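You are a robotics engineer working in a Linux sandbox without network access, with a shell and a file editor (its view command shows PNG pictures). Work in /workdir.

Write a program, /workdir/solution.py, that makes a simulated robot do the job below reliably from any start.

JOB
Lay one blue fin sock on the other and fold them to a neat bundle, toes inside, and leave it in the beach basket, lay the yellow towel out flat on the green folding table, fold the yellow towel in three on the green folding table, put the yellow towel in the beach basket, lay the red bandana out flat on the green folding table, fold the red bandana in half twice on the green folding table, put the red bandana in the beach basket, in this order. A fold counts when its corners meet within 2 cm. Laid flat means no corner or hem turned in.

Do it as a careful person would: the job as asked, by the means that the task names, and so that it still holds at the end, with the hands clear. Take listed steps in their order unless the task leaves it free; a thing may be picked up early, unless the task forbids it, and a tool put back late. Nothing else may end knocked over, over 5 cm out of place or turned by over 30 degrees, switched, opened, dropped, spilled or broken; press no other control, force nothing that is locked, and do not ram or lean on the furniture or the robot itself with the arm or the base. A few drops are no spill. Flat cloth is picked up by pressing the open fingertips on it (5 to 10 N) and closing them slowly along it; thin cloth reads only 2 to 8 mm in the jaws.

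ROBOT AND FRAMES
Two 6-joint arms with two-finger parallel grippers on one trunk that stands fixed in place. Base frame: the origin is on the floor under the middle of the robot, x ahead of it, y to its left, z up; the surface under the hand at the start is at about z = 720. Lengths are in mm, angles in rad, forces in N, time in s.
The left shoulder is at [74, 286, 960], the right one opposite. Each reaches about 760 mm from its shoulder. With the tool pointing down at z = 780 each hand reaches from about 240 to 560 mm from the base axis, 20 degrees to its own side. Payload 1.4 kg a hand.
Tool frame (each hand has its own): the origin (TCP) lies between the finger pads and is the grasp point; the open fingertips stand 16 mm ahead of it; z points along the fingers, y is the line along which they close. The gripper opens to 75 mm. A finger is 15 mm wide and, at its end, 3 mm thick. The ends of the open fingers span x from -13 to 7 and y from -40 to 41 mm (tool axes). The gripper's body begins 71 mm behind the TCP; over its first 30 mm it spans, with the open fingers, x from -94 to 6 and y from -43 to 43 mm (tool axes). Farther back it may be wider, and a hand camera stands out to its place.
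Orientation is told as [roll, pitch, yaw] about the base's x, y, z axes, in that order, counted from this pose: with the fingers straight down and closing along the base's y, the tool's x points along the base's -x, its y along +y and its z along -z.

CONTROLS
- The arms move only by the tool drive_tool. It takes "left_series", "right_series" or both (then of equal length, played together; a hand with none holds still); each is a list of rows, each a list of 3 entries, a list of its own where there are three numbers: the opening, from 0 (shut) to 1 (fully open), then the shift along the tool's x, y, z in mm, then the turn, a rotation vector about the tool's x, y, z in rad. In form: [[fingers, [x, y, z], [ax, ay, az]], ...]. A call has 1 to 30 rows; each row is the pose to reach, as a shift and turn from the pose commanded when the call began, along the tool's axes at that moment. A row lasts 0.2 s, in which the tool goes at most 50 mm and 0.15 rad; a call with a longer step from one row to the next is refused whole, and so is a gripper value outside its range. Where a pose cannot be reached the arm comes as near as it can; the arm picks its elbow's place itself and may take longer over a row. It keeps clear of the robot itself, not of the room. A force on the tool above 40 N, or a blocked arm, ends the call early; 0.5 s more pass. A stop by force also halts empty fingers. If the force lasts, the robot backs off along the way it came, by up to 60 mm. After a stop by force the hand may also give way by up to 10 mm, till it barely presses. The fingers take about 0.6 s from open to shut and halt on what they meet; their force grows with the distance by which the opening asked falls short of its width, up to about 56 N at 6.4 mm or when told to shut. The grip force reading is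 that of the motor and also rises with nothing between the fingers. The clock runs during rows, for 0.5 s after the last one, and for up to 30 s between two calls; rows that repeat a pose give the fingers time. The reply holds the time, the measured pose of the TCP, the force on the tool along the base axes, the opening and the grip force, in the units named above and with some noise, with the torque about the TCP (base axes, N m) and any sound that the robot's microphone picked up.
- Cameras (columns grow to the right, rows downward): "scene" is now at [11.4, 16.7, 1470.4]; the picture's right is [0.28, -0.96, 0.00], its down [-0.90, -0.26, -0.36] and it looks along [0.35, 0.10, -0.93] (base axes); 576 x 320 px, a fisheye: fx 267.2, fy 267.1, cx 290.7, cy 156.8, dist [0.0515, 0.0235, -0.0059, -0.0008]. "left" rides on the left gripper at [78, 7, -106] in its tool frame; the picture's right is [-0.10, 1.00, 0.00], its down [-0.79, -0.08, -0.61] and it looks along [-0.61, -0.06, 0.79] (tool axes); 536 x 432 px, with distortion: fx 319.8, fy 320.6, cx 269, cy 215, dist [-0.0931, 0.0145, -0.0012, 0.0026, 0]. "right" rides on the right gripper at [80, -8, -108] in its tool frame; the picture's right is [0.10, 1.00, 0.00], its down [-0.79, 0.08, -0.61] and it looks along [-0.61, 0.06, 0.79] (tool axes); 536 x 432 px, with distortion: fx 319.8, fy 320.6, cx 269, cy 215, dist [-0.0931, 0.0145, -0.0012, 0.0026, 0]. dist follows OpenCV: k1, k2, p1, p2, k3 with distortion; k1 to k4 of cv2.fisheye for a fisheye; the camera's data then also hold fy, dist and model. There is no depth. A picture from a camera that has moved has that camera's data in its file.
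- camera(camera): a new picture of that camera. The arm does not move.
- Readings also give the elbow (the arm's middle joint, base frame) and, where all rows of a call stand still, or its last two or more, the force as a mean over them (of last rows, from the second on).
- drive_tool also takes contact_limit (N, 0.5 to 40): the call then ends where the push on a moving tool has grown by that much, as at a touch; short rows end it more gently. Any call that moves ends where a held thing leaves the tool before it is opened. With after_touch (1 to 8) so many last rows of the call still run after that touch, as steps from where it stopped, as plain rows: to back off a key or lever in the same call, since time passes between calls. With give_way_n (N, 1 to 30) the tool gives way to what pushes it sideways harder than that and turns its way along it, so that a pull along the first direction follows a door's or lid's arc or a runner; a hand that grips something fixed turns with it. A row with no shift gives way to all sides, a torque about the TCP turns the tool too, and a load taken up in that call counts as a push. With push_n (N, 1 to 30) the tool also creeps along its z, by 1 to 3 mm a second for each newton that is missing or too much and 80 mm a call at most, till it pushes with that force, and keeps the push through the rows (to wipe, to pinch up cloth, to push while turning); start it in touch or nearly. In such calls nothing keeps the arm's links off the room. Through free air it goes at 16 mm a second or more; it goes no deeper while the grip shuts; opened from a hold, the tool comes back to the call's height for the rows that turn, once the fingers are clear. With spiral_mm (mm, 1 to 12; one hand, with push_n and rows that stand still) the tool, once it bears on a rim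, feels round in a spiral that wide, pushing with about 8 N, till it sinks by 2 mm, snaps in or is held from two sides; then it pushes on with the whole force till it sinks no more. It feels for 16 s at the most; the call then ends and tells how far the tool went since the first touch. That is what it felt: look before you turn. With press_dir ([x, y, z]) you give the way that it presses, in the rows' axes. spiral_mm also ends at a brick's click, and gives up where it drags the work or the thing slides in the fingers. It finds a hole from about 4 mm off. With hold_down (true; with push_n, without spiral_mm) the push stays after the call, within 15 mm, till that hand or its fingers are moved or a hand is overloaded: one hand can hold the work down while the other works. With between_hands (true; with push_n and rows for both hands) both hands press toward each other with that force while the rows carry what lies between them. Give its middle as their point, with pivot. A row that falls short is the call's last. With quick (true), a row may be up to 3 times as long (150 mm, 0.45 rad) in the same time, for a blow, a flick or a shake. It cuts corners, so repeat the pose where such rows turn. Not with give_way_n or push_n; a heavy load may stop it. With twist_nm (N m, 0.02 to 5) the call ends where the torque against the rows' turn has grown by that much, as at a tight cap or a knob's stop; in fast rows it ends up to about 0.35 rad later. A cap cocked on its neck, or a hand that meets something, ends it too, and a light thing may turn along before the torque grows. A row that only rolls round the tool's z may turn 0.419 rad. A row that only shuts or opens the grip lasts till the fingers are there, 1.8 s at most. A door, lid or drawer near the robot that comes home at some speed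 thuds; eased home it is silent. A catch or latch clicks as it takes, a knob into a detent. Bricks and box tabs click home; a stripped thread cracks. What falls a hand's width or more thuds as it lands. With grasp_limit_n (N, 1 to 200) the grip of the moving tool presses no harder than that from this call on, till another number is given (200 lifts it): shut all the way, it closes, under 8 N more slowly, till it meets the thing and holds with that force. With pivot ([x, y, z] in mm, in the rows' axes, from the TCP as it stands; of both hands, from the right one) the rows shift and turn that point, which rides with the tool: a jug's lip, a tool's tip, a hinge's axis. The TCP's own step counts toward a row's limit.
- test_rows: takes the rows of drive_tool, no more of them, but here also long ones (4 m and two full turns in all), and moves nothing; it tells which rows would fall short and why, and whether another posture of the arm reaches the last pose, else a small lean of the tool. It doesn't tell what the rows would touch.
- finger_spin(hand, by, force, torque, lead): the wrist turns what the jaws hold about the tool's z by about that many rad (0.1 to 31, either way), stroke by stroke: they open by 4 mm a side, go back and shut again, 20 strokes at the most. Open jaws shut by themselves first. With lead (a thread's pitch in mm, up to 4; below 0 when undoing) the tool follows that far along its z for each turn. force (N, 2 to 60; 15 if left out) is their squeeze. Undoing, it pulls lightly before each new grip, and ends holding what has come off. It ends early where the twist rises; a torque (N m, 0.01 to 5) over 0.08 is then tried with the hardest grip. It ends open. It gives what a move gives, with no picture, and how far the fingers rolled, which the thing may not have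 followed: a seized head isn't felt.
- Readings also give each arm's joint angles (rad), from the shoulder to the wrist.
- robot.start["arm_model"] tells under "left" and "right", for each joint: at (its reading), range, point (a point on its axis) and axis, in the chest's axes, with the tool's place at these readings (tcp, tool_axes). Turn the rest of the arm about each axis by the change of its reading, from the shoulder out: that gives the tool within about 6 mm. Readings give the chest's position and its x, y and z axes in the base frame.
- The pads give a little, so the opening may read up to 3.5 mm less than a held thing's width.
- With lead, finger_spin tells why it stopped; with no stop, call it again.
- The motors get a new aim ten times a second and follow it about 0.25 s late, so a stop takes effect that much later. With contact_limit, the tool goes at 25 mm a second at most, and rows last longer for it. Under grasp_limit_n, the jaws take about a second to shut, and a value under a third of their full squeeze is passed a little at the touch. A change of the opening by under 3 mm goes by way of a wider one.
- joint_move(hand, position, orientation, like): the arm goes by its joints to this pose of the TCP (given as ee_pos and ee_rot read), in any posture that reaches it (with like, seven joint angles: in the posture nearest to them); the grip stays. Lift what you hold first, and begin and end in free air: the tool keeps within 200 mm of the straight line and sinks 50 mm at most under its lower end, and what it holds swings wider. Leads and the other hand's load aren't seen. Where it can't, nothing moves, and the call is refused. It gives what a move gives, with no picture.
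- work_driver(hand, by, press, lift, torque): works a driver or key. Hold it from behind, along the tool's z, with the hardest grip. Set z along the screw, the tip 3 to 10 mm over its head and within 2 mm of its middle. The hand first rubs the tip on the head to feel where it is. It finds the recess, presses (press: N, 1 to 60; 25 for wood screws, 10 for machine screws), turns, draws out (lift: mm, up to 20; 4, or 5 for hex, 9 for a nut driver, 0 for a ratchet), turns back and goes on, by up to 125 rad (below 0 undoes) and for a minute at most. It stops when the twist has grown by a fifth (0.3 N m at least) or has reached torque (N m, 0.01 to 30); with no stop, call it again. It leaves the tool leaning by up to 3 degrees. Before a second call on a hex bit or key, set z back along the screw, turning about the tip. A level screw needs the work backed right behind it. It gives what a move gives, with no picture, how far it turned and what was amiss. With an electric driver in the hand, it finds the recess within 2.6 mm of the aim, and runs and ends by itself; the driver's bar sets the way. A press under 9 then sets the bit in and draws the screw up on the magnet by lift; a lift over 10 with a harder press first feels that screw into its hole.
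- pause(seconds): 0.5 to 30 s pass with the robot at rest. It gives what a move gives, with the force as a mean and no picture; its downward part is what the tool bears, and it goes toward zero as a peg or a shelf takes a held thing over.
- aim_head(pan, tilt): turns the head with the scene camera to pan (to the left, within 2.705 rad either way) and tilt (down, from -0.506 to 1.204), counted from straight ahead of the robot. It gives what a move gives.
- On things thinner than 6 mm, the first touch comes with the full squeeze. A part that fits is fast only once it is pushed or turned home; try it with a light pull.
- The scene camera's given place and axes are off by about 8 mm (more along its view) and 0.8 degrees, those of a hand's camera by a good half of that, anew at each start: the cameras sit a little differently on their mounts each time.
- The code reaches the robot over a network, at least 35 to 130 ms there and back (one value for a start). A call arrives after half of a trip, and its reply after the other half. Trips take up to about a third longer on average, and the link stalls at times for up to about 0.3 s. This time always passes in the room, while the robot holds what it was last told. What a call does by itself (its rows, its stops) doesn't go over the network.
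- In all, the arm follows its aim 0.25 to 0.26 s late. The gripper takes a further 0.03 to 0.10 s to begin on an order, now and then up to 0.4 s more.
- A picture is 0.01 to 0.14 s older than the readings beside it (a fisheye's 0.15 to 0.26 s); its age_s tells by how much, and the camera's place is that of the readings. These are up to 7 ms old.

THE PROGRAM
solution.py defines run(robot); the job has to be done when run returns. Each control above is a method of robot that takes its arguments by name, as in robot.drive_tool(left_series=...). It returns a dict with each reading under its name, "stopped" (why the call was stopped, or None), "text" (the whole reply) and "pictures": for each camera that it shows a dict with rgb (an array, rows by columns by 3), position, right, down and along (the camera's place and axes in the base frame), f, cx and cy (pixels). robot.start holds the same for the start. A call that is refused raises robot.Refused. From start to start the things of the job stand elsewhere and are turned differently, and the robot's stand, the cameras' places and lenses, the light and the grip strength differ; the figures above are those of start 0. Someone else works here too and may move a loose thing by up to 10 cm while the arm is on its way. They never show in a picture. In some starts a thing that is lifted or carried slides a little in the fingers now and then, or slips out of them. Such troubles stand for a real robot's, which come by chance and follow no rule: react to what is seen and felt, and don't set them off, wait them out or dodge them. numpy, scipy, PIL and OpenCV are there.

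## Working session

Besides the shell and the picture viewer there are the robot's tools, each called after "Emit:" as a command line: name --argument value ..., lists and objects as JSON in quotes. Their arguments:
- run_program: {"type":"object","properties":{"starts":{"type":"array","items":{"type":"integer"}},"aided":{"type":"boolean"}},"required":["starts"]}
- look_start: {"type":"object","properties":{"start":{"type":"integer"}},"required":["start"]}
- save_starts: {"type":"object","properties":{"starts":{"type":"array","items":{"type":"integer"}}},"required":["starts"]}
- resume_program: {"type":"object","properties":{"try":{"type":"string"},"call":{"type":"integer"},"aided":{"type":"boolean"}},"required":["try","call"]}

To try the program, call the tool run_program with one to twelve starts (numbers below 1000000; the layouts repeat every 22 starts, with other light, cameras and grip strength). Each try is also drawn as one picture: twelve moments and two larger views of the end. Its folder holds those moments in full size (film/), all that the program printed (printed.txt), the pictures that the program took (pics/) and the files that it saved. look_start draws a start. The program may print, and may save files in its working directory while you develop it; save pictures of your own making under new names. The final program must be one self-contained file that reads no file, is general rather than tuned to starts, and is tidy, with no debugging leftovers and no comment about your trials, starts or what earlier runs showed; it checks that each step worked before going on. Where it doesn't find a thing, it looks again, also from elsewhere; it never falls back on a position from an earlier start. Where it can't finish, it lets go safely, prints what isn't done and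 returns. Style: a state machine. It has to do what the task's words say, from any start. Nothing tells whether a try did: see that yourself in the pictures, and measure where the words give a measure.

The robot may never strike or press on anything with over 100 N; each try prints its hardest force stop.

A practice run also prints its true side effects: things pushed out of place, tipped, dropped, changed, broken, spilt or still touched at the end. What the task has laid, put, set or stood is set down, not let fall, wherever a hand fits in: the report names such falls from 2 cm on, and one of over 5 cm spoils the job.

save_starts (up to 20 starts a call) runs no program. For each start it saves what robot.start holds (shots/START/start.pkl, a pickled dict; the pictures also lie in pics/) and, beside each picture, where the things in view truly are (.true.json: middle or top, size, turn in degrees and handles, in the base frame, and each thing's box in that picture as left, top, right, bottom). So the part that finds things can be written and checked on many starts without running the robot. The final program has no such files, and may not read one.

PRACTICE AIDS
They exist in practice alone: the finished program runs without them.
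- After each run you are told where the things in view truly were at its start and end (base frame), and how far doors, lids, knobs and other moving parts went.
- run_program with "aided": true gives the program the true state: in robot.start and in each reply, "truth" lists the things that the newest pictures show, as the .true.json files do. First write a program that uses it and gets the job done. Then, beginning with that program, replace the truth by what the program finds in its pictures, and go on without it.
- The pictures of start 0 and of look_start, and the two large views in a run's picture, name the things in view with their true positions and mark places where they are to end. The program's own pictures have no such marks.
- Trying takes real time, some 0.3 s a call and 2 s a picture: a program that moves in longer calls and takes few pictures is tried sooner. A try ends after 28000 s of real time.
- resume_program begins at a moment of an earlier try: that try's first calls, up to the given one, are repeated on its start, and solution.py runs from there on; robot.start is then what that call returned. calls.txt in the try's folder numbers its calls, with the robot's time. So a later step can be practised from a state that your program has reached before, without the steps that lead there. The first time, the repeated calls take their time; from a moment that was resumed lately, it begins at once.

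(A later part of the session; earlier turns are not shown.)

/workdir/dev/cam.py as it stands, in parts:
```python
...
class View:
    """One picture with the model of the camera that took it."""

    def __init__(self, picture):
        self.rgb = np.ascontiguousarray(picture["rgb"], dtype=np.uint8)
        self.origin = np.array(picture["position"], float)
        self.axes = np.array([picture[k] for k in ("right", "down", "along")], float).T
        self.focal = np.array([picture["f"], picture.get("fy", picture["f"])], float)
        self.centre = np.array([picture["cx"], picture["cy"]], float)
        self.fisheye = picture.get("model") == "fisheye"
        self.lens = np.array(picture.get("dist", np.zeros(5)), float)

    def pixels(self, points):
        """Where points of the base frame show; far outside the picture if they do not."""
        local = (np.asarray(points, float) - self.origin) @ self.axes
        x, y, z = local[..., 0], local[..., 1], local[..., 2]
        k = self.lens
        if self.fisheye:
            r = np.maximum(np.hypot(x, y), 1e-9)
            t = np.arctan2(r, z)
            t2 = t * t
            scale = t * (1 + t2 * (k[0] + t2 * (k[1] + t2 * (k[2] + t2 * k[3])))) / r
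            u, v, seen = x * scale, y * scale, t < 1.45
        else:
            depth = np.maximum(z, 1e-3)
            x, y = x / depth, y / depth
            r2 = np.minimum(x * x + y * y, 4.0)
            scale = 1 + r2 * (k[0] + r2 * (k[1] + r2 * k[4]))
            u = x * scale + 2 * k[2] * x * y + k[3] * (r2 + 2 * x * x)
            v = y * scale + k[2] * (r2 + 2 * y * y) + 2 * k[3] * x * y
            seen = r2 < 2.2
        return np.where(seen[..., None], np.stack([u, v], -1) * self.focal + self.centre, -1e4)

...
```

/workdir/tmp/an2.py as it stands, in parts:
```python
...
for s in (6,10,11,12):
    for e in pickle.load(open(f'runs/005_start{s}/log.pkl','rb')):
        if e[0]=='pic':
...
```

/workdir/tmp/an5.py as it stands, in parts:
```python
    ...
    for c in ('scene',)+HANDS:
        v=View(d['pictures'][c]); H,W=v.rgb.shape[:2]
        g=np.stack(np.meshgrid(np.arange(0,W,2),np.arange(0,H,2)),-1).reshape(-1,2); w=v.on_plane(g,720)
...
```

View /workdir/tmp/a.png

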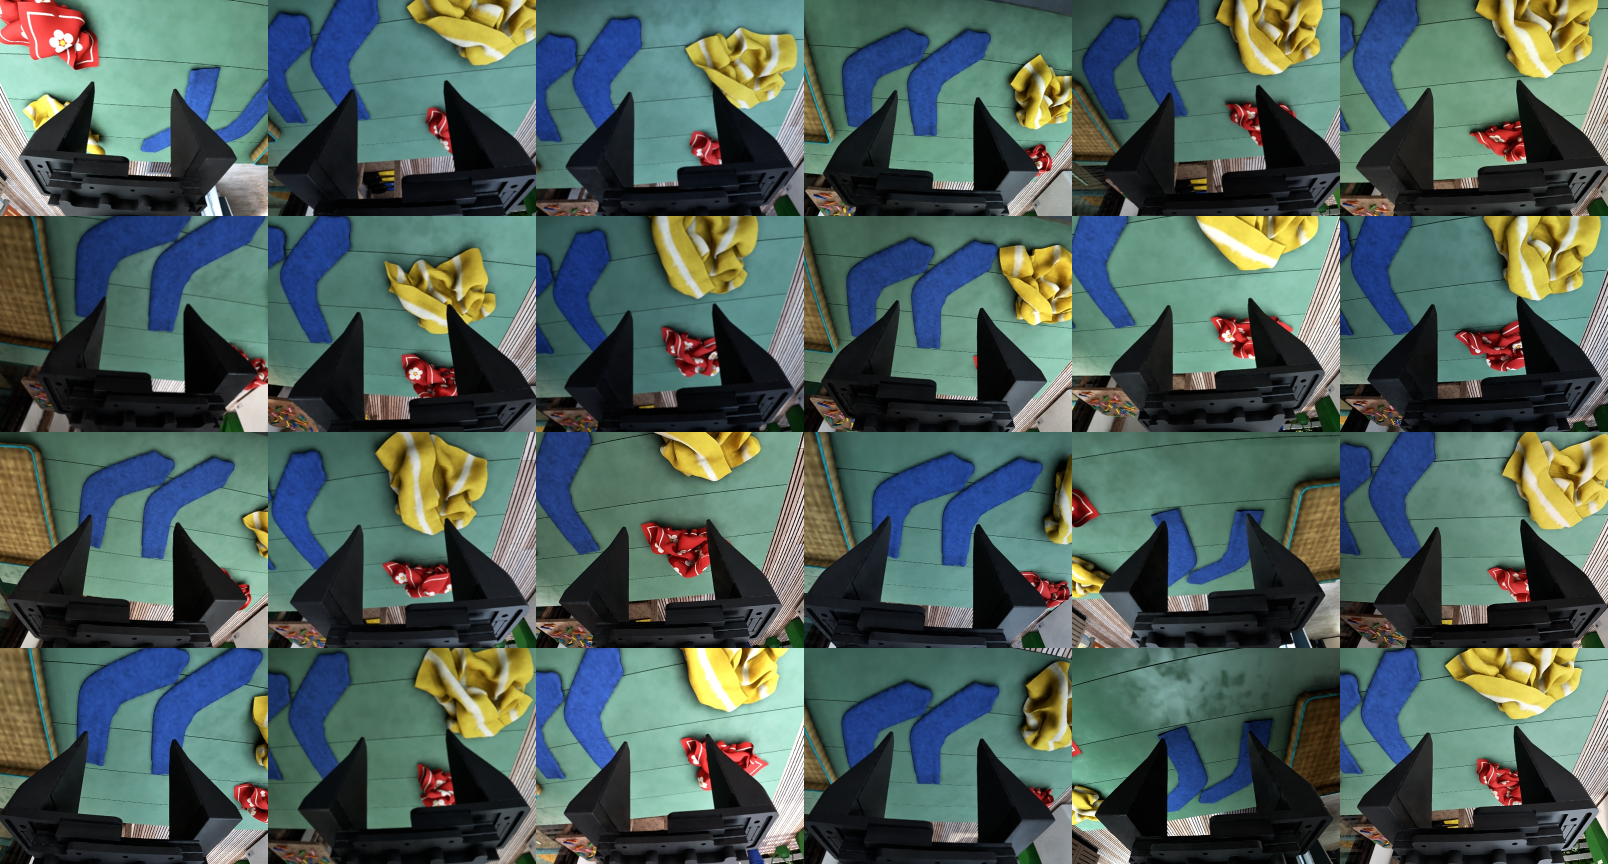

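```bash
cd /workdir; mkdir -p src; cat > src/a_geometry.py <<'EOF'
import copy
import itertools
import math

import cv2
import numpy as np
from scipy import ndimage, optimize
from scipy.spatial import cKDTree
from scipy.spatial.transform import Rotation
from debug import note, show  # dbg

TABLE_Z = 720.0
SHOULDER_Z = 960.0
JAW = 75.0
HANDS = ("left", "right")
SIDE = {"left": 1.0, "right": -1.0}
OTHER = {"left": "right", "right": "left"}
ARM_BASE = {hand: np.array([60.0, 300.0 * SIDE[hand]]) for hand in HANDS}
UPPER_ARM, FOREARM, WRIST_LINK, ELBOW_CRANK = 264.0, 252.3, 74.0, 0.2403
WRIST_TO_TCP = np.array([44.1, 0.0, 166.4])
TCP_TO_TIP = np.array([4.0, 0.0, 16.0])
FINGERS_DOWN = np.diag([-1.0, 1.0, -1.0])
UP = np.array([0.0, 0.0, 1.0])
PLATE_FRONT = 152.0

# A pose is an array: the fingertips' place, the tool's yaw, tilt and roll, and the jaws' gap.
X, Y, Z, YAW, TILT, ROLL, GAP = range(7)


class Setback(Exception):
    """A step did not work out; the state machine looks again and carries on from what it sees."""


# ---------------------------------------------------------------- geometry

def unit(v):
    v = np.asarray(v, float)
    return v / np.maximum(np.linalg.norm(v, axis=-1, keepdims=True), 1e-9)


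def dist(a, b):
    return np.linalg.norm(np.asarray(a, float) - np.asarray(b, float), axis=-1)


def heading(v):
    return math.atan2(v[1], v[0])


def direction(angle):
    return np.array([math.cos(angle), math.sin(angle)])


def perp(v):
    v = np.asarray(v, float)
    return np.stack([-v[..., 1], v[..., 0]], -1)


def turned(v, angle):
    return np.asarray(v, float) * math.cos(angle) + perp(v) * math.sin(angle)


def wrap(angle, period=2 * math.pi):
    return (angle + period / 2) % period - period / 2


def spin(rotvec):
    return cv2.Rodrigues(np.asarray(rotvec, float))[0]


# ---------------------------------------------------------------- arm model

def tool_axes(pose):
    """Axes of a tool whose fingers lean by the pose's tilt toward its yaw."""
    cy, sy, ct, st, cr, sr = (f(a) for a in pose[YAW:GAP] for f in (math.cos, math.sin))
    turn = np.array([[cy, -sy, 0], [sy, cy, 0], [0, 0, 1]])
    bank = np.array([[1, 0, 0], [0, cr, -sr], [0, sr, cr]])
    lean = np.array([[ct, 0, -st], [0, 1, 0], [st, 0, ct]])
    return turn @ bank @ lean @ FINGERS_DOWN


def solve_arm(hand, pose):
    """Joint angles (signed as on the right arm) for a pose, and the reach to spare in mm."""
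    axes = tool_axes(pose)
    x, y, z = axes.T
    wrist = pose[:3] - axes @ (WRIST_TO_TCP + TCP_TO_TIP)
    q1 = heading(wrist[:2] - ARM_BASE[hand])
    out = np.array([math.cos(q1), math.sin(q1), 0.0])
    pitch = math.atan2(z @ out, z[2]) % (2 * math.pi)
    q5 = math.asin(max(-1.0, min(1.0, z[1] * out[0] - z[0] * out[1])))
    hinge = out * math.cos(pitch) - UP * math.sin(pitch)
    q6 = math.atan2(-(hinge @ y), hinge @ x)
    r = math.hypot(*(wrist[:2] - ARM_BASE[hand])) - 20.0 - WRIST_LINK * math.sin(pitch)
    h = wrist[2] - SHOULDER_Z - WRIST_LINK * math.cos(pitch)
    span = math.hypot(r, h)
    cosine = (span**2 - UPPER_ARM**2 - FOREARM**2) / (2 * UPPER_ARM * FOREARM)
    bend = math.acos(max(-1.0, min(1.0, cosine)))
    q2 = math.atan2(r, h) - math.atan2(FOREARM * math.sin(bend), UPPER_ARM + FOREARM * math.cos(bend))
    q3 = bend + ELBOW_CRANK
    return np.array([q1, q2, q3, pitch - q2 - q3, q5, q6]), UPPER_ARM + FOREARM - span


def arm_frames(hand, q):
    """The chain shoulder, elbow, wrist pitch joint, wrist, TCP, and the tool's axes."""
    out = np.array([math.cos(q[0]), math.sin(q[0]), 0.0])
    across = np.array([-out[1], out[0], 0.0])

    def link(angle):
        return out * math.sin(angle) + UP * math.cos(angle)

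    pitch = q[1] + q[2] + q[3]
    shoulder = np.array([*ARM_BASE[hand], SHOULDER_Z]) + 20.0 * out
    elbow = shoulder + UPPER_ARM * link(q[1])
    knuckle = elbow + FOREARM * link(q[1] + q[2] - ELBOW_CRANK)
    wrist = knuckle + WRIST_LINK * link(pitch)
    hinge = link(pitch + math.pi / 2)
    z = link(pitch) * math.cos(q[4]) + across * math.sin(q[4])
    side = across * math.cos(q[4]) - link(pitch) * math.sin(q[4])
    x = hinge * math.cos(q[5]) + side * math.sin(q[5])
    y = side * math.cos(q[5]) - hinge * math.sin(q[5])
    axes = np.array([x, y, z]).T
    return np.array([shoulder, elbow, knuckle, wrist, wrist + axes @ WRIST_TO_TCP]), axes


# Balls (x, y, z, radius) in the tool frame that cover the fingers, the gripper and its camera.
TOOL_BALLS = np.array([[-8, 0, -20, 14], [-25, 0, -50, 28], [-44, 26, -85, 40], [-44, -26, -85, 40],
                       [-44, 0, -130, 36], [20, 0, -115, 18], [85, 0, -116, 28]], float)


def arm_balls(hand, q):
    """Balls (x, y, z, radius) that cover the arm; those of the tool come first."""
    chain, axes = arm_frames(hand, q)
    tool = np.column_stack([chain[4] + TOOL_BALLS[:, :3] @ axes.T, TOOL_BALLS[:, 3]])
    links = np.vstack([chain[3], np.linspace(chain[2], chain[1], 7), np.linspace(chain[1], chain[0], 7)[1:]])
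    return np.vstack([tool, np.column_stack([links, np.full(len(links), 46.0)])])


def within_reach(hand, pose, spare=12.0):
    """Whether the arm takes this pose clear of its joint stops, its own plate and the table."""
    q, left_over = solve_arm(hand, pose)
    if left_over < spare or not (abs(q[0]) < 2.3 and -1.2 < q[1] < 1.95 and q[2] < 2.92
                                 and abs(q[3]) < 1.42 and abs(q[4]) < 1.3 and abs(q[5]) < 1.95):
        return False
    balls = arm_balls(hand, q)[1:len(TOOL_BALLS) + 2]
    plate = np.clip(balls[:, :3], [-100, -410, 860], [PLATE_FRONT, 410, 895])
    return bool((dist(balls[:, :3], plate) > balls[:, 3] + 8).all()
                and (balls[1:, 2] - balls[1:, 3] > TABLE_Z + 8).all())


def arms_gap(left, right):
    """The distance between the two arms at these poses."""
    a, b = (arm_balls(hand, solve_arm(hand, pose)[0]) for hand, pose in zip(HANDS, (left, right)))
    return float((dist(a[:, None, :3], b[None, :, :3]) - a[:, None, 3] - b[None, :, 3]).min())


def outward(hand, xy):
    """The heading from the arm's base to a point."""
    return heading(np.asarray(xy[:2], float) - ARM_BASE[hand])


def stance(hand, xy, height, yaw=None, tilt=0.0, gap=0.0, max_tilt=2.1, spare=16.0):
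    """The pose at this height over the table that leans least beyond tilt; None if there is none."""
    yaw = outward(hand, xy) if yaw is None else yaw
    for lean in np.arange(tilt, max(max_tilt, tilt) + 1e-6, 0.04):
        pose = np.array([xy[0], xy[1], TABLE_Z + height, yaw, lean, 0.0, gap])
        if within_reach(hand, pose, spare):
            return pose
    return None


def altered(pose, xy=None, height=None, gap=None, rise=0.0):
    pose = np.array(pose, float)
    if xy is not None:
        pose[:2] = xy
    if height is not None:
        pose[Z] = TABLE_Z + height
    if gap is not None:
        pose[GAP] = gap
    pose[Z] += rise
    return pose
EOF
cat > src/b_vision.py <<'EOF'
# ---------------------------------------------------------------- pictures

TABLE_COLOUR = np.array([0.68, 1.0, 0.85], np.float32)


def disc(radius):
    size = 2 * max(1, int(round(radius))) + 1
    return cv2.getStructuringElement(cv2.MORPH_ELLIPSE, (size, size))


def grown(mask, radius):
    return cv2.dilate(mask.astype(np.uint8), disc(radius)) > 0


def shrunk(mask, radius):
    return cv2.erode(mask.astype(np.uint8), disc(radius)) > 0


def pieces(mask, least):
    """The connected parts of a mask with at least so many pixels, largest first."""
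    count, labels, stats, _ = cv2.connectedComponentsWithStats(mask.astype(np.uint8))
    order = sorted(range(1, count), key=lambda i: -stats[i, cv2.CC_STAT_AREA])
    return [labels == i for i in order if stats[i, cv2.CC_STAT_AREA] >= least]


def coloured(image, name):
    """Which pixels have this colour, in an image scaled so that the table shows as TABLE_COLOUR."""
    r, g, b = image[..., 0], image[..., 1], image[..., 2]
    if name == "green":
        return (g > 1.14 * r) & (g < 2.3 * r + 0.05) & (b < 1.03 * g) & (b > 0.62 * g) & (g > 0.22)
    if name == "blue":
        return (b > 1.3 * g + 0.03) & (b > 1.8 * r + 0.05)
    if name == "yellow":
        return (r > 0.92 * g) & (r < 1.55 * g) & (b < 0.66 * g - 0.03) & (g > 0.25)
    if name == "red":
        return (r > 1.55 * g + 0.04) & (r > 1.6 * b + 0.04) & (b > 0.62 * g - 0.04)
    if name == "white":
        return (r > 0.9 * g) & (r > 0.9 * b) & (r > 0.85)
    if name == "tan":
        return (r > 1.0 * g) & (r < 1.8 * g) & (b < 0.75 * g) & (g > 0.1)
    return (image.max(-1) < 0.55) & (image.max(-1) - image.min(-1) < 0.09)


class View:
    """One picture with the model of the camera that took it."""

    def __init__(self, picture):
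        self.rgb = np.ascontiguousarray(picture["rgb"], dtype=np.uint8)
        self.origin = np.array(picture["position"], float)
        self.axes = np.array([picture[k] for k in ("right", "down", "along")], float).T
        self.focal = np.array([picture["f"], picture.get("fy", picture["f"])], float)
        self.centre = np.array([picture["cx"], picture["cy"]], float)
        self.fisheye = picture.get("model") == "fisheye"
        self.lens = np.array(picture.get("dist", np.zeros(5)), float)
        self.image = None
        self.hidden = np.zeros(self.rgb.shape[:2], bool)

    def balance(self, fallback):
        """Scales the colours by those of the table, and returns the table's colour."""
        rows, cols = np.mgrid[2:self.rgb.shape[0]:6, 2:self.rgb.shape[1]:6].reshape(2, -1)
        x, y = self.on_plane(np.column_stack([cols, rows]), TABLE_Z).T
        samples = self.rgb[rows, cols].astype(np.float32)
        r, g, b = samples.T
        table = ((g > 1.17 * r) & (g < 2.1 * r) & (b < 1.12 * g) & (b > 0.65 * g) & (g > 40)
                 & (x > 150) & (x < 850) & (abs(y) < 700))
        colour = np.median(samples[table], axis=0) if table.sum() > 120 else fallback
        self.image = self.rgb.astype(np.float32) * (TABLE_COLOUR / colour).astype(np.float32)
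        return colour

    def remounted(self, mount):
        """This view with the camera shifted (mm) and turned (mrad) along its own axes."""
        view = copy.copy(self)
        view.origin = self.origin + self.axes @ mount[:3]
        view.axes = self.axes @ spin(mount[3:] / 1000)
        return view

    def pixels(self, points):
        """Where points of the base frame show; far outside the picture if they do not."""
        local = (np.asarray(points, float) - self.origin) @ self.axes
        x, y, z = local[..., 0], local[..., 1], local[..., 2]
        k = self.lens
        if self.fisheye:
            r = np.maximum(np.hypot(x, y), 1e-9)
            t = np.arctan2(r, z)
            t2 = t * t
            scale = t * (1 + t2 * (k[0] + t2 * (k[1] + t2 * (k[2] + t2 * k[3])))) / r
            u, v, seen = x * scale, y * scale, t < 1.45
        else:
            depth = np.maximum(z, 1e-3)
            x, y = x / depth, y / depth
            r2 = np.minimum(x * x + y * y, 4.0)
            scale = 1 + r2 * (k[0] + r2 * (k[1] + r2 * k[4]))
            u = x * scale + 2 * k[2] * x * y + k[3] * (r2 + 2 * x * x)
            v = y * scale + k[2] * (r2 + 2 * y * y) + 2 * k[3] * x * y
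            seen = r2 < 2.2
        return np.where(seen[..., None], np.stack([u, v], -1) * self.focal + self.centre, -1e4)

    def rays(self, pixels):
        pixels = np.asarray(pixels, float).reshape(-1, 1, 2)
        matrix = np.array([[self.focal[0], 0, self.centre[0]], [0, self.focal[1], self.centre[1]], [0, 0, 1]])
        undistort = cv2.fisheye.undistortPoints if self.fisheye else cv2.undistortPoints
        flat = undistort(pixels, matrix, self.lens).reshape(-1, 2)
        return np.column_stack([flat, np.ones(len(flat))]) @ self.axes.T

    def on_plane(self, pixels, z):
        rays = self.rays(pixels)
        return self.origin[:2] + rays[:, :2] * ((z - self.origin[2]) / np.minimum(rays[:, 2:], -1e-3))


class Chart:
    """A view redrawn as seen from straight above: columns run along x, rows along y."""

    def __init__(self, view, low, high, step, height=3.0):
        self.low, self.step = np.array(low, float), step
        xs, ys = (np.arange(low[i], high[i], step) for i in range(2))
        self.grid = np.stack(np.meshgrid(xs, ys), -1)
        level = np.full(self.grid.shape[:2] + (1,), TABLE_Z + height)
        where = view.pixels(np.concatenate([self.grid, level], -1)).astype(np.float32)
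        self.image = cv2.remap(view.image, where, None, cv2.INTER_LINEAR)
        self.seen = cv2.remap((~view.hidden).astype(np.float32), where, None, cv2.INTER_LINEAR) > 0.99

    def complete_with(self, other):
        fresh = other.seen & ~self.seen
        self.image[fresh] = other.image[fresh]
        self.seen |= fresh

    def mask(self, colour):
        return coloured(self.image, colour) & self.seen

    def cells(self, xy):
        return (np.asarray(xy, float) - self.low) / self.step

    def at(self, layer, xy):
        """The values of a layer of this chart at points of the table."""
        cells = np.round(self.cells(xy)).astype(int)
        return layer[np.clip(cells[..., 1], 0, layer.shape[0] - 1), np.clip(cells[..., 0], 0, layer.shape[1] - 1)]

    def polygon(self, corners):
        layer = np.zeros(self.seen.shape, np.uint8)
        cv2.fillPoly(layer, [np.round(self.cells(corners)).astype(np.int32)], 1)
        return layer > 0

    def depth(self, mask):
        """How many mm each cell lies inside the mask."""
        return cv2.distanceTransform(mask.astype(np.uint8), cv2.DIST_L2, 5) * self.step

    def patches(self, colour, least, within=None):
        """The pieces of cloth of this colour, with their white pattern, from an area of least mm2 on."""
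        allowed = self.seen if within is None else within
        mask = self.mask(colour) & allowed
        if colour != "blue":
            core = grown(shrunk(mask, 2 / self.step), 2 / self.step)
            mask = core | (self.mask("white") & allowed & grown(core, 26 / self.step))
            bridged = shrunk(grown(mask, 9 / self.step), 9 / self.step)
            mask |= bridged & ~self.mask("green") & self.seen
        mask = grown(shrunk(mask, 2 / self.step), 2 / self.step)
        found = [ndimage.binary_fill_holes(part) for part in pieces(mask, least / self.step**2)]
        return [Patch(self, part) for part in found if (part & self.mask(colour)).sum() > 0.3 * part.sum()]


class Patch:
    """The outline of a thing on a chart: points counter-clockwise, 2 mm apart."""

    SPACING = 2.0

    def __init__(self, chart, mask):
        self.chart, self.mask = chart, mask
        self.area = mask.sum() * chart.step**2
        self.centre = chart.grid[mask].mean(0)
        contour = max(cv2.findContours(mask.astype(np.uint8), cv2.RETR_EXTERNAL, cv2.CHAIN_APPROX_NONE)[0], key=len)
        ring = contour[:, 0].astype(float)[::1 if cv2.contourArea(contour, True) > 0 else -1]
        ring = ndimage.gaussian_filter1d(chart.low + chart.step * ring, 1.0, axis=0, mode="wrap")
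        ring = np.vstack([ring, ring[:1]])
        run = np.r_[0, np.cumsum(dist(ring[1:], ring[:-1]))]
        marks = np.linspace(0, run[-1], max(8, int(run[-1] / self.SPACING)), endpoint=False)
        ring = np.column_stack([np.interp(marks, run, ring[:, i]) for i in range(2)])
        self.normals = -perp(unit(np.roll(ring, -2, 0) - np.roll(ring, 2, 0)))
        self.outline = ring + 0.5 * chart.step * self.normals
        self.real = chart.at(shrunk(chart.seen, 3 / chart.step + 1), self.outline)
        inner = (self.outline > chart.low + 4) & (self.outline < chart.grid[-1, -1] - 4)
        self.real &= inner.all(1)

    def farthest(self, way):
        return self.outline[np.argmax(self.outline @ way)]


class Rect:
    """A rectangle on the table: its middle, the heading of its first side, and its two sizes."""

    def __init__(self, centre, angle, size):
        self.centre, self.angle, self.size = np.array(centre, float), angle, np.array(size, float)
        self.axes = np.array([direction(angle), perp(direction(angle))])

    @classmethod
    def around(cls, points):
        """The smallest rectangle round the points, its first side the one nearer to the x axis."""
        centre, size, degrees = cv2.minAreaRect(np.asarray(points, np.float32))
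        quarter = round(degrees / 90)
        return cls(centre, math.radians(degrees - 90 * quarter), size[::-1] if quarter % 2 else size)

    def corners(self, margin=0.0):
        signs = np.array([[-1, -1], [1, -1], [1, 1], [-1, 1]])
        return self.centre + (signs * (self.size / 2 + margin)) @ self.axes

    def inside(self, xy):
        """How far points lie inside; negative outside."""
        return (self.size / 2 - abs((np.asarray(xy, float) - self.centre) @ self.axes.T)).min(-1)
EOF
cat > src/c_rig.py <<'EOF'
# ---------------------------------------------------------------- the robot

ROW_TIME = 0.2
HEAD_TILT = 1.1


class Arm:
    """What is known of one arm: its command, its readings and its calibration."""

    def __init__(self, hand, reply):
        self.hand = hand
        self.offsets = np.zeros(6)
        self.read(reply)
        self.resync()

    def read(self, reply):
        q = np.array(reply[self.hand + "_joint angles"], float)[[0, 1, 3, 4, 5, 6]]
        q[4] = math.pi / 2 - q[4]
        self.joints = q * np.where([1, 0, 0, 0, 1, 1], -SIDE[self.hand], 1.0)
        self.width = float(reply[self.hand + "_width"])
        self.force = np.array(reply[self.hand + "_force"], float)

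    def frame(self):
        """The true TCP and tool axes, as far as they are known."""
        chain, axes = arm_frames(self.hand, self.joints + self.offsets)
        return chain[4], axes

    def tip(self):
        tcp, axes = self.frame()
        return tcp + axes @ TCP_TO_TIP

    def resync(self, gap=None):
        """Takes the measured pose for the commanded one."""
        chain, axes = arm_frames(self.hand, self.joints)
        self.sent = chain[4], axes
        yaw, roll, pitch = Rotation.from_matrix(self.frame()[1] @ FINGERS_DOWN).as_euler("ZXY")
        self.pose = np.array([*self.tip(), yaw, -pitch, roll, self.width if gap is None else gap])

    def command_for(self, pose):
        """The TCP and tool axes to command so that the hand truly takes this pose."""
        chain, axes = arm_frames(self.hand, solve_arm(self.hand, pose)[0] - self.offsets)
        return chain[4], axes

    def row_for(self, pose):
        (origin, start), (tcp, axes) = self.sent, self.command_for(pose)
        return [float(np.clip(pose[GAP] / JAW, 0, 1)), (start.T @ (tcp - origin)).tolist(),
                Rotation.from_matrix(start.T @ axes).as_rotvec().tolist()]


def hand_view(view, hand, joints, offsets, mount):
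    """A hand camera's view, put where joints that are off by offsets really hold it."""
    (read, read_axes), (true, true_axes) = arm_frames(hand, joints), arm_frames(hand, joints + offsets)
    view = view.remounted(mount)
    turn = true_axes @ read_axes.T
    view.origin, view.axes = true[4] + turn @ (view.origin - read[4]), turn @ view.axes
    return view


def leaned_into_reach(hand, pose):
    """The pose, tilted as little as is needed to keep the arm off its limits."""
    for change in sorted(np.arange(-0.4, 1.2, 0.02), key=abs):
        trial = pose + change * np.eye(7)[TILT]
        q, spare = solve_arm(hand, trial)
        if spare > 8 and abs(q[3]) < 1.45:
            return trial
    raise Setback(f"the {hand} arm cannot reach {np.round(pose[:3])}")


class Rig:
    """Moves the arms by poses of the base frame and takes calibrated pictures."""

    def __init__(self, robot):
        self.robot = robot
        self.arms = {hand: Arm(hand, robot.start) for hand in HANDS}
        self.mounts = {name: np.zeros(6) for name in ("scene",) + HANDS}
        self.table_colours = {name: np.array([90.0, 132.0, 112.0]) for name in self.mounts}
        self.pan = None

    def pose(self, hand):
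        return self.arms[hand].pose.copy()

    def read(self, reply):
        for arm in self.arms.values():
            arm.read(reply)
        return reply

    def wait(self, seconds):
        self.read(self.robot.pause(seconds=seconds))

    def move(self, paths, speed=210.0, turn_rate=0.6, quick=False):
        """Takes the hands through their lists of poses together, starting and stopping gently."""
        paths = {hand: np.atleast_2d(np.array(path, float)) for hand, path in paths.items()}
        legs = max(len(path) for path in paths.values())
        paths = {hand: np.vstack([self.pose(hand), path] + [path[-1]] * (legs - len(path)))
                 for hand, path in paths.items()}
        steps = np.array([np.diff(path, axis=0) for path in paths.values()])
        spans = np.maximum.reduce([np.linalg.norm(steps[..., :3], axis=-1) / speed,
                                   np.linalg.norm(steps[..., YAW:GAP], axis=-1) / turn_rate,
                                   abs(steps[..., GAP]) / min(speed, 110.0)]).max(0)
        clock = np.r_[0, np.cumsum(np.maximum(spans, 1e-3))]
        count = math.ceil(clock[-1] / ROW_TIME)
        limit = 3.0 if quick else 1.0
        while True:
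            pace = np.r_[0.5, np.ones(count - 1), 0.5] if count > 1 else np.ones(1)
            times = clock[-1] * np.cumsum(pace) / pace.sum()
            poses = {hand: [leaned_into_reach(hand, np.array([np.interp(t, clock, c) for c in path.T]))
                            for t in times] for hand, path in paths.items()}
            excess = max(self.longest_step(hand, poses[hand]) for hand in poses) / limit
            if excess < 1:
                break
            if count > 150:
                raise Setback("the way is not smooth enough to follow")
            count = math.ceil(count * min(excess, 1.5))
        calls = math.ceil(len(times) / 30)
        for part in np.array_split(np.arange(len(times)), calls):
            self.play({hand: [poses[hand][i] for i in part] for hand in poses}, quick)

    def longest_step(self, hand, poses):
        """The longest step between these poses, as a share of what one row may take."""
        arm = self.arms[hand]
        frames = [arm.sent] + [arm.command_for(pose) for pose in poses]
        return max(max(dist(a[0], b[0]) / 49.0, np.linalg.norm(cv2.Rodrigues(a[1].T @ b[1])[0]) / 0.14)
                   for a, b in zip(frames, frames[1:]))

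    def play(self, poses, quick=False):
        rows = {hand + "_series": [self.arms[hand].row_for(pose) for pose in poses[hand]] for hand in poses}
        try:
            reply = self.read(self.robot.drive_tool(**rows, **({"quick": True} if quick else {})))
        except self.robot.Refused as refusal:
            raise Setback(f"a move was refused: {refusal}") from None
        for hand, path in poses.items():
            arm = self.arms[hand]
            arm.pose, arm.sent = path[-1], arm.command_for(path[-1])
            if reply["stopped"]:
                arm.resync(path[-1][GAP])
            note("   ", hand[0], np.round(path[-1], 2), "off", np.round(arm.tip() - path[-1][:3]), "F", arm.force, "w", arm.width, level=2)  # dbg
        if reply["stopped"]:
            raise Setback(f"a move was stopped: {reply['stopped']}")

    def snapshot(self, camera):
        """A picture with the camera's place as the robot tells it."""
        view = View(self.robot.camera(camera=camera)["pictures"][camera])
        self.table_colours[camera] = view.balance(self.table_colours[camera])
        return view

    def look_from_head(self, pan=0.0):
        if pan != self.pan:
            self.read(self.robot.aim_head(pan=pan, tilt=HEAD_TILT))
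            self.pan = pan
        self.wait(0.5)
        view = self.snapshot("scene").remounted(self.mounts["scene"])
        layer = np.zeros(view.hidden.shape, np.uint8)
        for hand, arm in self.arms.items():
            balls = arm_balls(hand, arm.joints + arm.offsets)
            balls[:2, 3] += arm.width / 2
            for ball, (u, v) in zip(balls, view.pixels(balls[:, :3])):
                radius = 1.15 * view.focal[0] * ball[3] / dist(ball[:3], view.origin)
                cv2.circle(layer, (int(u), int(v)), int(radius), 1, -1)
        front = np.linspace([PLATE_FRONT + 4, -412, 895], [PLATE_FRONT + 4, 412, 895], 12)
        plate = view.pixels(np.vstack([front, front[::-1] - [200, 0, 0]]))
        cv2.fillPoly(layer, [plate[plate[:, 0] > -1e3].astype(np.int32)], 1)
        view.hidden = layer > 0
        return view

    def look_from_hand(self, hand):
        arm = self.arms[hand]
        view = hand_view(self.snapshot(hand), hand, arm.joints, arm.offsets, self.mounts[hand])
        view.hidden = gripper_mask(view, *arm.frame(), arm.width)
        return view


def gripper_mask(view, tcp, axes, width):
    """The pixels of a hand camera's picture that show its own gripper."""
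    layer = np.zeros(view.hidden.shape, np.uint8)
    finger = np.array([[9, -2, 18], [9, 6, 18], [-14, -2, 16], [-14, 12, 8], [-75, -2, -70],
                       [-75, 42, -70], [-12, 42, -70], [-12, -2, -70]], float)
    solids = [(finger + [0, width / 2, 0]) * [1, side, 1] for side in (-1, 1)]
    solids.append(np.array(list(itertools.product((-96, -8), (-56, 56), (-66, -95))), float))
    for solid in solids:
        corners = view.pixels(tcp + solid @ axes.T)
        cv2.fillConvexPoly(layer, cv2.convexHull(corners[corners[:, 0] > -1e3].astype(np.int32)), 1)
    plain = np.any([coloured(view.image, name) for name in ("green", "blue", "yellow", "red")], axis=0)
    plain = grown(shrunk(plain | (view.image.min(-1) > 0.95), 2), 2)
    return grown((grown(layer, 14) & ~plain) | shrunk(layer, 25), 2)
EOF
cat > src/d_calib.py <<'EOF'
# ---------------------------------------------------------------- calibration

class Calibration:
    """Finds the joint offsets and camera mounts that make all pictures and touches agree."""

    JOINT_SPREAD = np.array([12.0, 35.0, 50.0, 70.0, 35.0, 45.0])
    HAND_SPREAD = np.array([3.5, 3.5, 6.0, 7.0, 7.0, 7.0])
    SCENE_SPREAD = np.array([7.0, 7.0, 12.0, 11.0, 11.0, 11.0])
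    LEVEL = TABLE_Z + 4.0

    def __init__(self, scene, patches):
        self.scene = scene
        points = np.vstack([patch.outline[patch.real] for patch in patches])
        self.normals = np.vstack([patch.normals[patch.real] for patch in patches])
        self.marks = scene.pixels(self.lifted(points))
        self.low, self.high = points.min(0) - 70, points.max(0) + 70
        self.sightings, self.fingertips, self.touches = [], [], []
        self.spread = np.r_[self.SCENE_SPREAD, np.tile(np.r_[self.JOINT_SPREAD, self.HAND_SPREAD], 2)]
        self.values = np.zeros(len(self.spread))

    def lifted(self, points):
        return np.column_stack([points, np.full(len(points), self.LEVEL)])

    @staticmethod
    def share(values, hand):
        """One arm's joint offsets (rad) and its camera's mount."""
        part = values[6 + 12 * HANDS.index(hand):][:12]
        return part[:6] / 1000, part[6:]

    def add_picture(self, arm, view, colour):
        chain, axes = arm_frames(arm.hand, arm.joints)
        view.hidden = gripper_mask(view, chain[4], axes, arm.width)
        patches = Chart(view, self.low, self.high, 1.0, self.LEVEL - TABLE_Z).patches(colour, 1500)
        if sum(patch.real.sum() for patch in patches) > 80:
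            points = np.vstack([patch.outline[patch.real] for patch in patches])[::3]
            normals = np.vstack([patch.normals[patch.real] for patch in patches])[::3]
            self.sightings.append((arm.hand, arm.joints, view, view.pixels(self.lifted(points)), normals))
        dark = grown(shrunk(coloured(cv2.blur(view.image, (3, 3)), "dark"), 1), 2)
        for side in (-1, 1):
            tip = chain[4] + axes @ [6.5, side * (arm.width / 2 + 1.8), 16.0]
            u, v = np.round(view.pixels(tip)).astype(int)
            parts = [part for part in pieces(dark[v - 32:v + 48, u - 32:u + 32], 120) if part[-1].any()]
            if parts:
                rows, cols = np.nonzero(parts[0])
                pixel = np.array([cols[rows <= rows.min() + 3].mean() + u - 32, rows.min() + v - 32])
                self.fingertips.append((arm.hand, view, tip, pixel))

    def add_touch(self, arm):
        self.touches.append((arm.hand, arm.joints))

    def seen_by_hands(self, values):
        return [hand_view(view, hand, joints, *self.share(values, hand)).on_plane(pixels, self.LEVEL)
                for hand, joints, view, pixels, _ in self.sightings]

    def misfits(self, values, pairs):
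        """Outline, fingertip, touch and prior misfits, each in units of its spread."""
        marks = self.scene.remounted(values[:6]).on_plane(self.marks, self.LEVEL)
        outline = [((points - marks[index]) * self.normals[index]).sum(1) * weight
                   for points, (index, weight) in zip(self.seen_by_hands(values), pairs)]
        tips = np.ravel([view.remounted(self.share(values, hand)[1]).pixels(tip) - pixel
                         for hand, view, tip, pixel in self.fingertips]) / 2.5
        heights, drifts = [], []
        for hand, joints in self.touches:
            chain, axes = arm_frames(hand, joints + self.share(values, hand)[0])
            heights.append(((chain[4] + axes @ [7.0, 0, 16.0])[2] - TABLE_Z) / 0.8)
        for hand in HANDS:
            joints = np.array([0.0, 0.7, 1.6, 0.84, 0.0, 0.0])
            offsets = self.share(values, hand)[0]
            drifts.append((arm_frames(hand, joints + offsets)[0][4] - arm_frames(hand, joints)[0][4]) / 5.0)
        return np.concatenate([*outline, tips / (1 + tips**2 / 4)**0.25, heights, *drifts, values / self.spread])

    def solve(self):
        """Fits the values and returns how far the outlines typically still lie apart, in mm."""
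        apart = []
        for tolerance in (40, 40, 30, 20, 12, 8, 5, 4, 3, 3):
            marks = self.scene.remounted(self.values[:6]).on_plane(self.marks, self.LEVEL)
            tree = cKDTree(np.hstack([marks, 1.5 * tolerance * self.normals]))
            pairs, apart = [], []
            for points, sighting in zip(self.seen_by_hands(self.values), self.sightings):
                gaps, index = tree.query(np.hstack([points, 1.5 * tolerance * sighting[4]]))
                pairs.append((index, 3.0 / math.sqrt(len(points)) / (1 + (gaps / (1.5 * tolerance))**2)))
                apart.append(np.median(abs(((points - marks[index]) * self.normals[index]).sum(1))))
            misfit = self.misfits(self.values, pairs)
            slopes = np.array([self.misfits(self.values + 0.05 * step, pairs) - misfit
                               for step in np.eye(len(self.values))]).T / 0.05
            self.values = self.values - np.linalg.lstsq(slopes, misfit, rcond=None)[0]
        note("calib", np.round(apart, 1), len(self.fingertips), np.round(self.values))  # dbg
        return float(np.median(apart)) if apart else math.inf

    def apply(self, rig):
        rig.mounts["scene"] = self.values[:6]
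        for hand, arm in rig.arms.items():
            arm.offsets, rig.mounts[hand] = self.share(self.values, hand)
            sent = arm.sent
            arm.resync(arm.pose[GAP])
            arm.sent = sent
EOF
cat > dev/debug.py <<'EOF'
"""development aids: log file, annotated pictures, robot proxy"""
import os, time, pickle, numpy as np, cv2
np.set_printoptions(suppress=True, precision=2, linewidth=220)
S = dict(n=0, t=0.0, truth={}, k=0, live=False, t0=time.time(), log=[], quiet=False)
def note(*a, level=1):
    line = '[%d %.0fs] ' % (S['n'], S['t']) + ' '.join(('%.2f' % x) if isinstance(x, (float, np.floating)) else str(x).replace('\n', '') for x in a)
    if not S['live']:
        if level < 2 and not S['quiet']: print(line)
        return
    open('full.txt', 'a').write(line + '\n')
    if level < 2: open('log.txt', 'a').write(line + '\n')
COL = [(255, 0, 255), (255, 255, 0), (0, 140, 255), (255, 255, 255), (0, 0, 0), (0, 255, 0)]
def draw(chart, lines=(), points=(), size=None, text=''):
    im = (chart.image * 130).clip(0, 255).astype('u1')[..., ::-1].copy()
    im[~chart.seen] = im[~chart.seen] // 2 + np.array([50, 0, 50], 'u1')
    k = chart.step if size is None else size / max(im.shape[:2])
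    im = cv2.resize(im, None, fx=k, fy=k, interpolation=cv2.INTER_LINEAR)
    P = lambda p: np.round((chart.cells(np.asarray(p, float)[..., :2]) + 0.5) * k - 0.5).astype(np.int32)
    for i, l in enumerate(lines):
        if l is not None and len(l): cv2.polylines(im, [P(l)], True, COL[i % 6], 1)
    for i, p in enumerate(points):
        if p is not None and len(p):
            for q in np.atleast_2d(p): cv2.circle(im, tuple(int(v) for v in P(q)), 3, COL[i % 6], -1)
    im = np.ascontiguousarray(im.transpose(1, 0, 2)[::-1, ::-1])
    cv2.putText(im, text, (3, 16), 0, 0.55, (255, 255, 255), 1, cv2.LINE_AA)
    return im
def show(name, chart, lines=(), points=()):
    if not S['live']:
        S['last'] = draw(chart, lines, points, text=name); return
    os.makedirs('dbg', exist_ok=True); S['k'] += 1
    cv2.imwrite('dbg/%03d_%04d_%s.jpg' % (S['k'], S['n'], name.replace(' ', '_')), draw(chart, lines, points, text='%d %s' % (S['n'], name)))
def truth(name):
    return S['truth'].get(name)
class Proxy:
    def __init__(self, robot, n=0):
        self.r = robot; self.start = robot.start; self.Refused = robot.Refused; S['live'] = True; S['n'] = n; self.last = robot.start
        self.eat(robot.start)
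    def eat(self, r):
        if 'time' in r: S['t'] = r['time']; self.last = r
        T = {}
        for t in r.get('truth', []) or []:
            if 'own_corners' in t: T.setdefault(t['name'].split()[0], []).append(t)
        S['truth'].update(T)
    def __getattr__(self, name):
        def f(**kw):
            r = getattr(self.r, name)(**kw); S['n'] += 1; self.eat(r)
            if r.get('stopped'): note('STOPPED', r['stopped'])
            if name == 'camera':
                os.makedirs('meta', exist_ok=True)
                c = kw['camera']
                pickle.dump(dict(camera=c, picture={k: v for k, v in r['pictures'][c].items() if k != 'rgb'}, truth=r.get('truth'),
                                 reply={k: v for k, v in self.last.items() if k not in ('pictures', 'text', 'truth')}), open('meta/%04d.pkl' % S['n'], 'wb'))
            else:
                extra = [l for l in r['text'].split('\n') if not l.startswith(('left_', 'right_', 'chest', 'head', 'time', 'left joints allow', 'right joints allow'))]
                if extra: note('TEXT', extra)
            return r
        return f
EOF
cat > dev/build.py <<'EOF'
"""build.py [exp file] -> solution.py with debugging (and dev/prog.py);  build.py final -> clean solution.py"""
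import sys, glob, re
src = '\n\n'.join(open(f).read().rstrip('\n') + '\n' for f in sorted(glob.glob('/workdir/src/*.py')))
open('/workdir/dev/prog.py', 'w').write(src)
if len(sys.argv) > 1:
    if sys.argv[1] == 'final':
        out = ''.join(l for l in src.splitlines(True) if not l.rstrip().endswith('# dbg'))
    else:
        out = "import os\nos.environ['OMP_NUM_THREADS']=os.environ['OPENBLAS_NUM_THREADS']='1'\nimport sys; sys.path.insert(0,'/workdir/dev')\n" + src + '\n\n' + open(sys.argv[1]).read()
    compile(out, 'solution.py', 'exec'); open('/workdir/solution.py', 'w').write(out)
EOF
python3 dev/build.py; cat > tmp/an6.py <<'EOF'
import sys;sys.path.insert(0,'dev')
from prog import *
import pickle,time,debug
A=np.array([[229,134],[343,-50],[566,-33],[556,42],[254,-9],[320,-215],[541,-253],[549,-178]],float)
ims=[];gm=[]
for s in (6,10,11,12):
    log=pickle.load(open(f'runs/005_start{s}/log.pkl','rb')); cal=None; t=time.time()
    for e in log:
        if e[0]=='pic':
            v=View(e[2]['pictures'][e[1]]); v.balance(None)
            if cal is None:
                cal=Calibration(v,Chart(v,(190,-700),(850,700),2.0,4).patches('blue',8000))
            elif e[1]!='scene':
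                arm=Arm(e[1],e[3]); cal.add_picture(arm,v,'blue')
                if s==10 and e[1]=='left': print(arm.frame()[0]-e[3][e[1]+'_ee_pos'],end='')
                if len(cal.sightings) in (1,10) and s<12 : im=v.rgb[...,::-1].copy(); im[v.hidden]=im[v.hidden]//2+np.array([90,0,90],'u1'); gm.append(cv2.resize(im,(267,215)))
        else:
            for h,c in e[1].items():
                if c[2]==722: cal.add_touch(Arm(h,e[2]))
    cal.solve(); print(time.time()-t)
    ch=Chart(cal.scene.remounted(cal.values[:6]),(190,-300),(620,180),1,4)
    ims.append(debug.draw(ch,[],[A],size=400))
    for h,j in cal.touches:
        ch_,ax=arm_frames(h,j+cal.share(cal.values,h)[0]); print(h,(ch_[4]+ax@[7,0,16]),ch_[4]-arm_frames(h,j)[0][4])
cv2.imwrite('tmp/a.png',np.vstack([np.hstack(ims),np.hstack(gm)[:,:1600]]))
EOF
python3 tmp/an6.py
```

```text
[0 0s] calib [1.4 0.7 1.1 0.6 0.9 1.9 1.2 0.9 1.1 0.8 0.7 0.7 0.7 0.8 0.8 0.8] 32 [  5.  -2.  -4.  16.   9.  -5.  -4.  15. -23.   7.  21. -58.   3.  -1.   9.  -9.  -3.  -8.  16.   3.  -7. -19. -34. -28.  -7.   3. -10. -13. -12.  -3.]
2.3327648639678955
left [399.79 137.59 718.34] [ 3.7  -2.21 -1.34]
left [409.09 134.76 718.  ] [ 4.79 -2.72 -0.82]
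right [405.97 144.2  721.26] [2.25 6.07 2.2 ]
[-0.45 -0.08 -0.01][ 0.12 -0.25  0.08][0.2  0.26 0.37][ 0.24  0.1  -0.24][-0.31 -0.01 -0.64][ 0.3  -0.04  0.22][-0.01 -0.27  0.49][-0.14 -0.16  0.4 ][0 0s] calib [0.9 0.6 0.7 1.4 1.1 1.8 0.9 0.7 1.2 1.  1.  0.9 0.7 1.  1.1 1. ] 32 [  8.   8.  -7.   8.  10.   4.  -6.  -7.   7. -83. -22.  11.  -4.   4. -11.   3.   4.   4.  -6.   6.  -9. -35. -23.  19.  -1.   1.  -7. -18.   4.  -1.]
2.222102165222168
left [406.54 128.14 718.56] [ 14.9  -13.36  -1.47]
left [412.26 122.77 717.88] [ 13.67 -12.89   8.21]
right [414.82 142.36 720.43] [11.25  3.67  2.31]
[0 0s] calib [1.  0.6 0.8 1.  0.8 1.8 1.1 1.2 0.8 1.  0.7 0.7 0.8 0.7 1.1 0.9] 32 [  5.   4.   7.   3.  14. -16.  10.  20. -36.   8. -22.  40.  -4.   2.  -1.  -6.  10.   5.   2.   5.  -8. -23. -10.  -5.  -5.  -1.  -8.  -4.   5.   0.]
2.173389196395874
left [404.44 138.84 718.23] [ 7.53 -1.67 -1.24]
left [413.01 135.13 718.78] [ 9.28 -2.46 -0.21]
right [410.25 146.21 721.38] [4.94 4.94 1.82]
[0 0s] calib [0.7 0.5 0.8 1.4 1.5 1.2 1.3 1.5 1.2 1.2 1.4 0.9 1.2 1.3 1.2 1. ] 32 [  5.   7.   8.  16.  17.  27. -19.   0.  -3. -65. -41.  26.  -2.  -8.  -6.  -6.   5.   8. -34.  24. -20.  49. -29. -44.   1.   2.  -1.  -5.   5.  -2.]
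2.0535409450531006
left [400.7  121.89 719.62] [  9.33 -19.14  -1.85]
left [406.85 119.74 717.5 ] [  8.87 -18.84   5.98]
right [419.92 118.91 719.42] [ 13.47 -23.88 -10.49]
```

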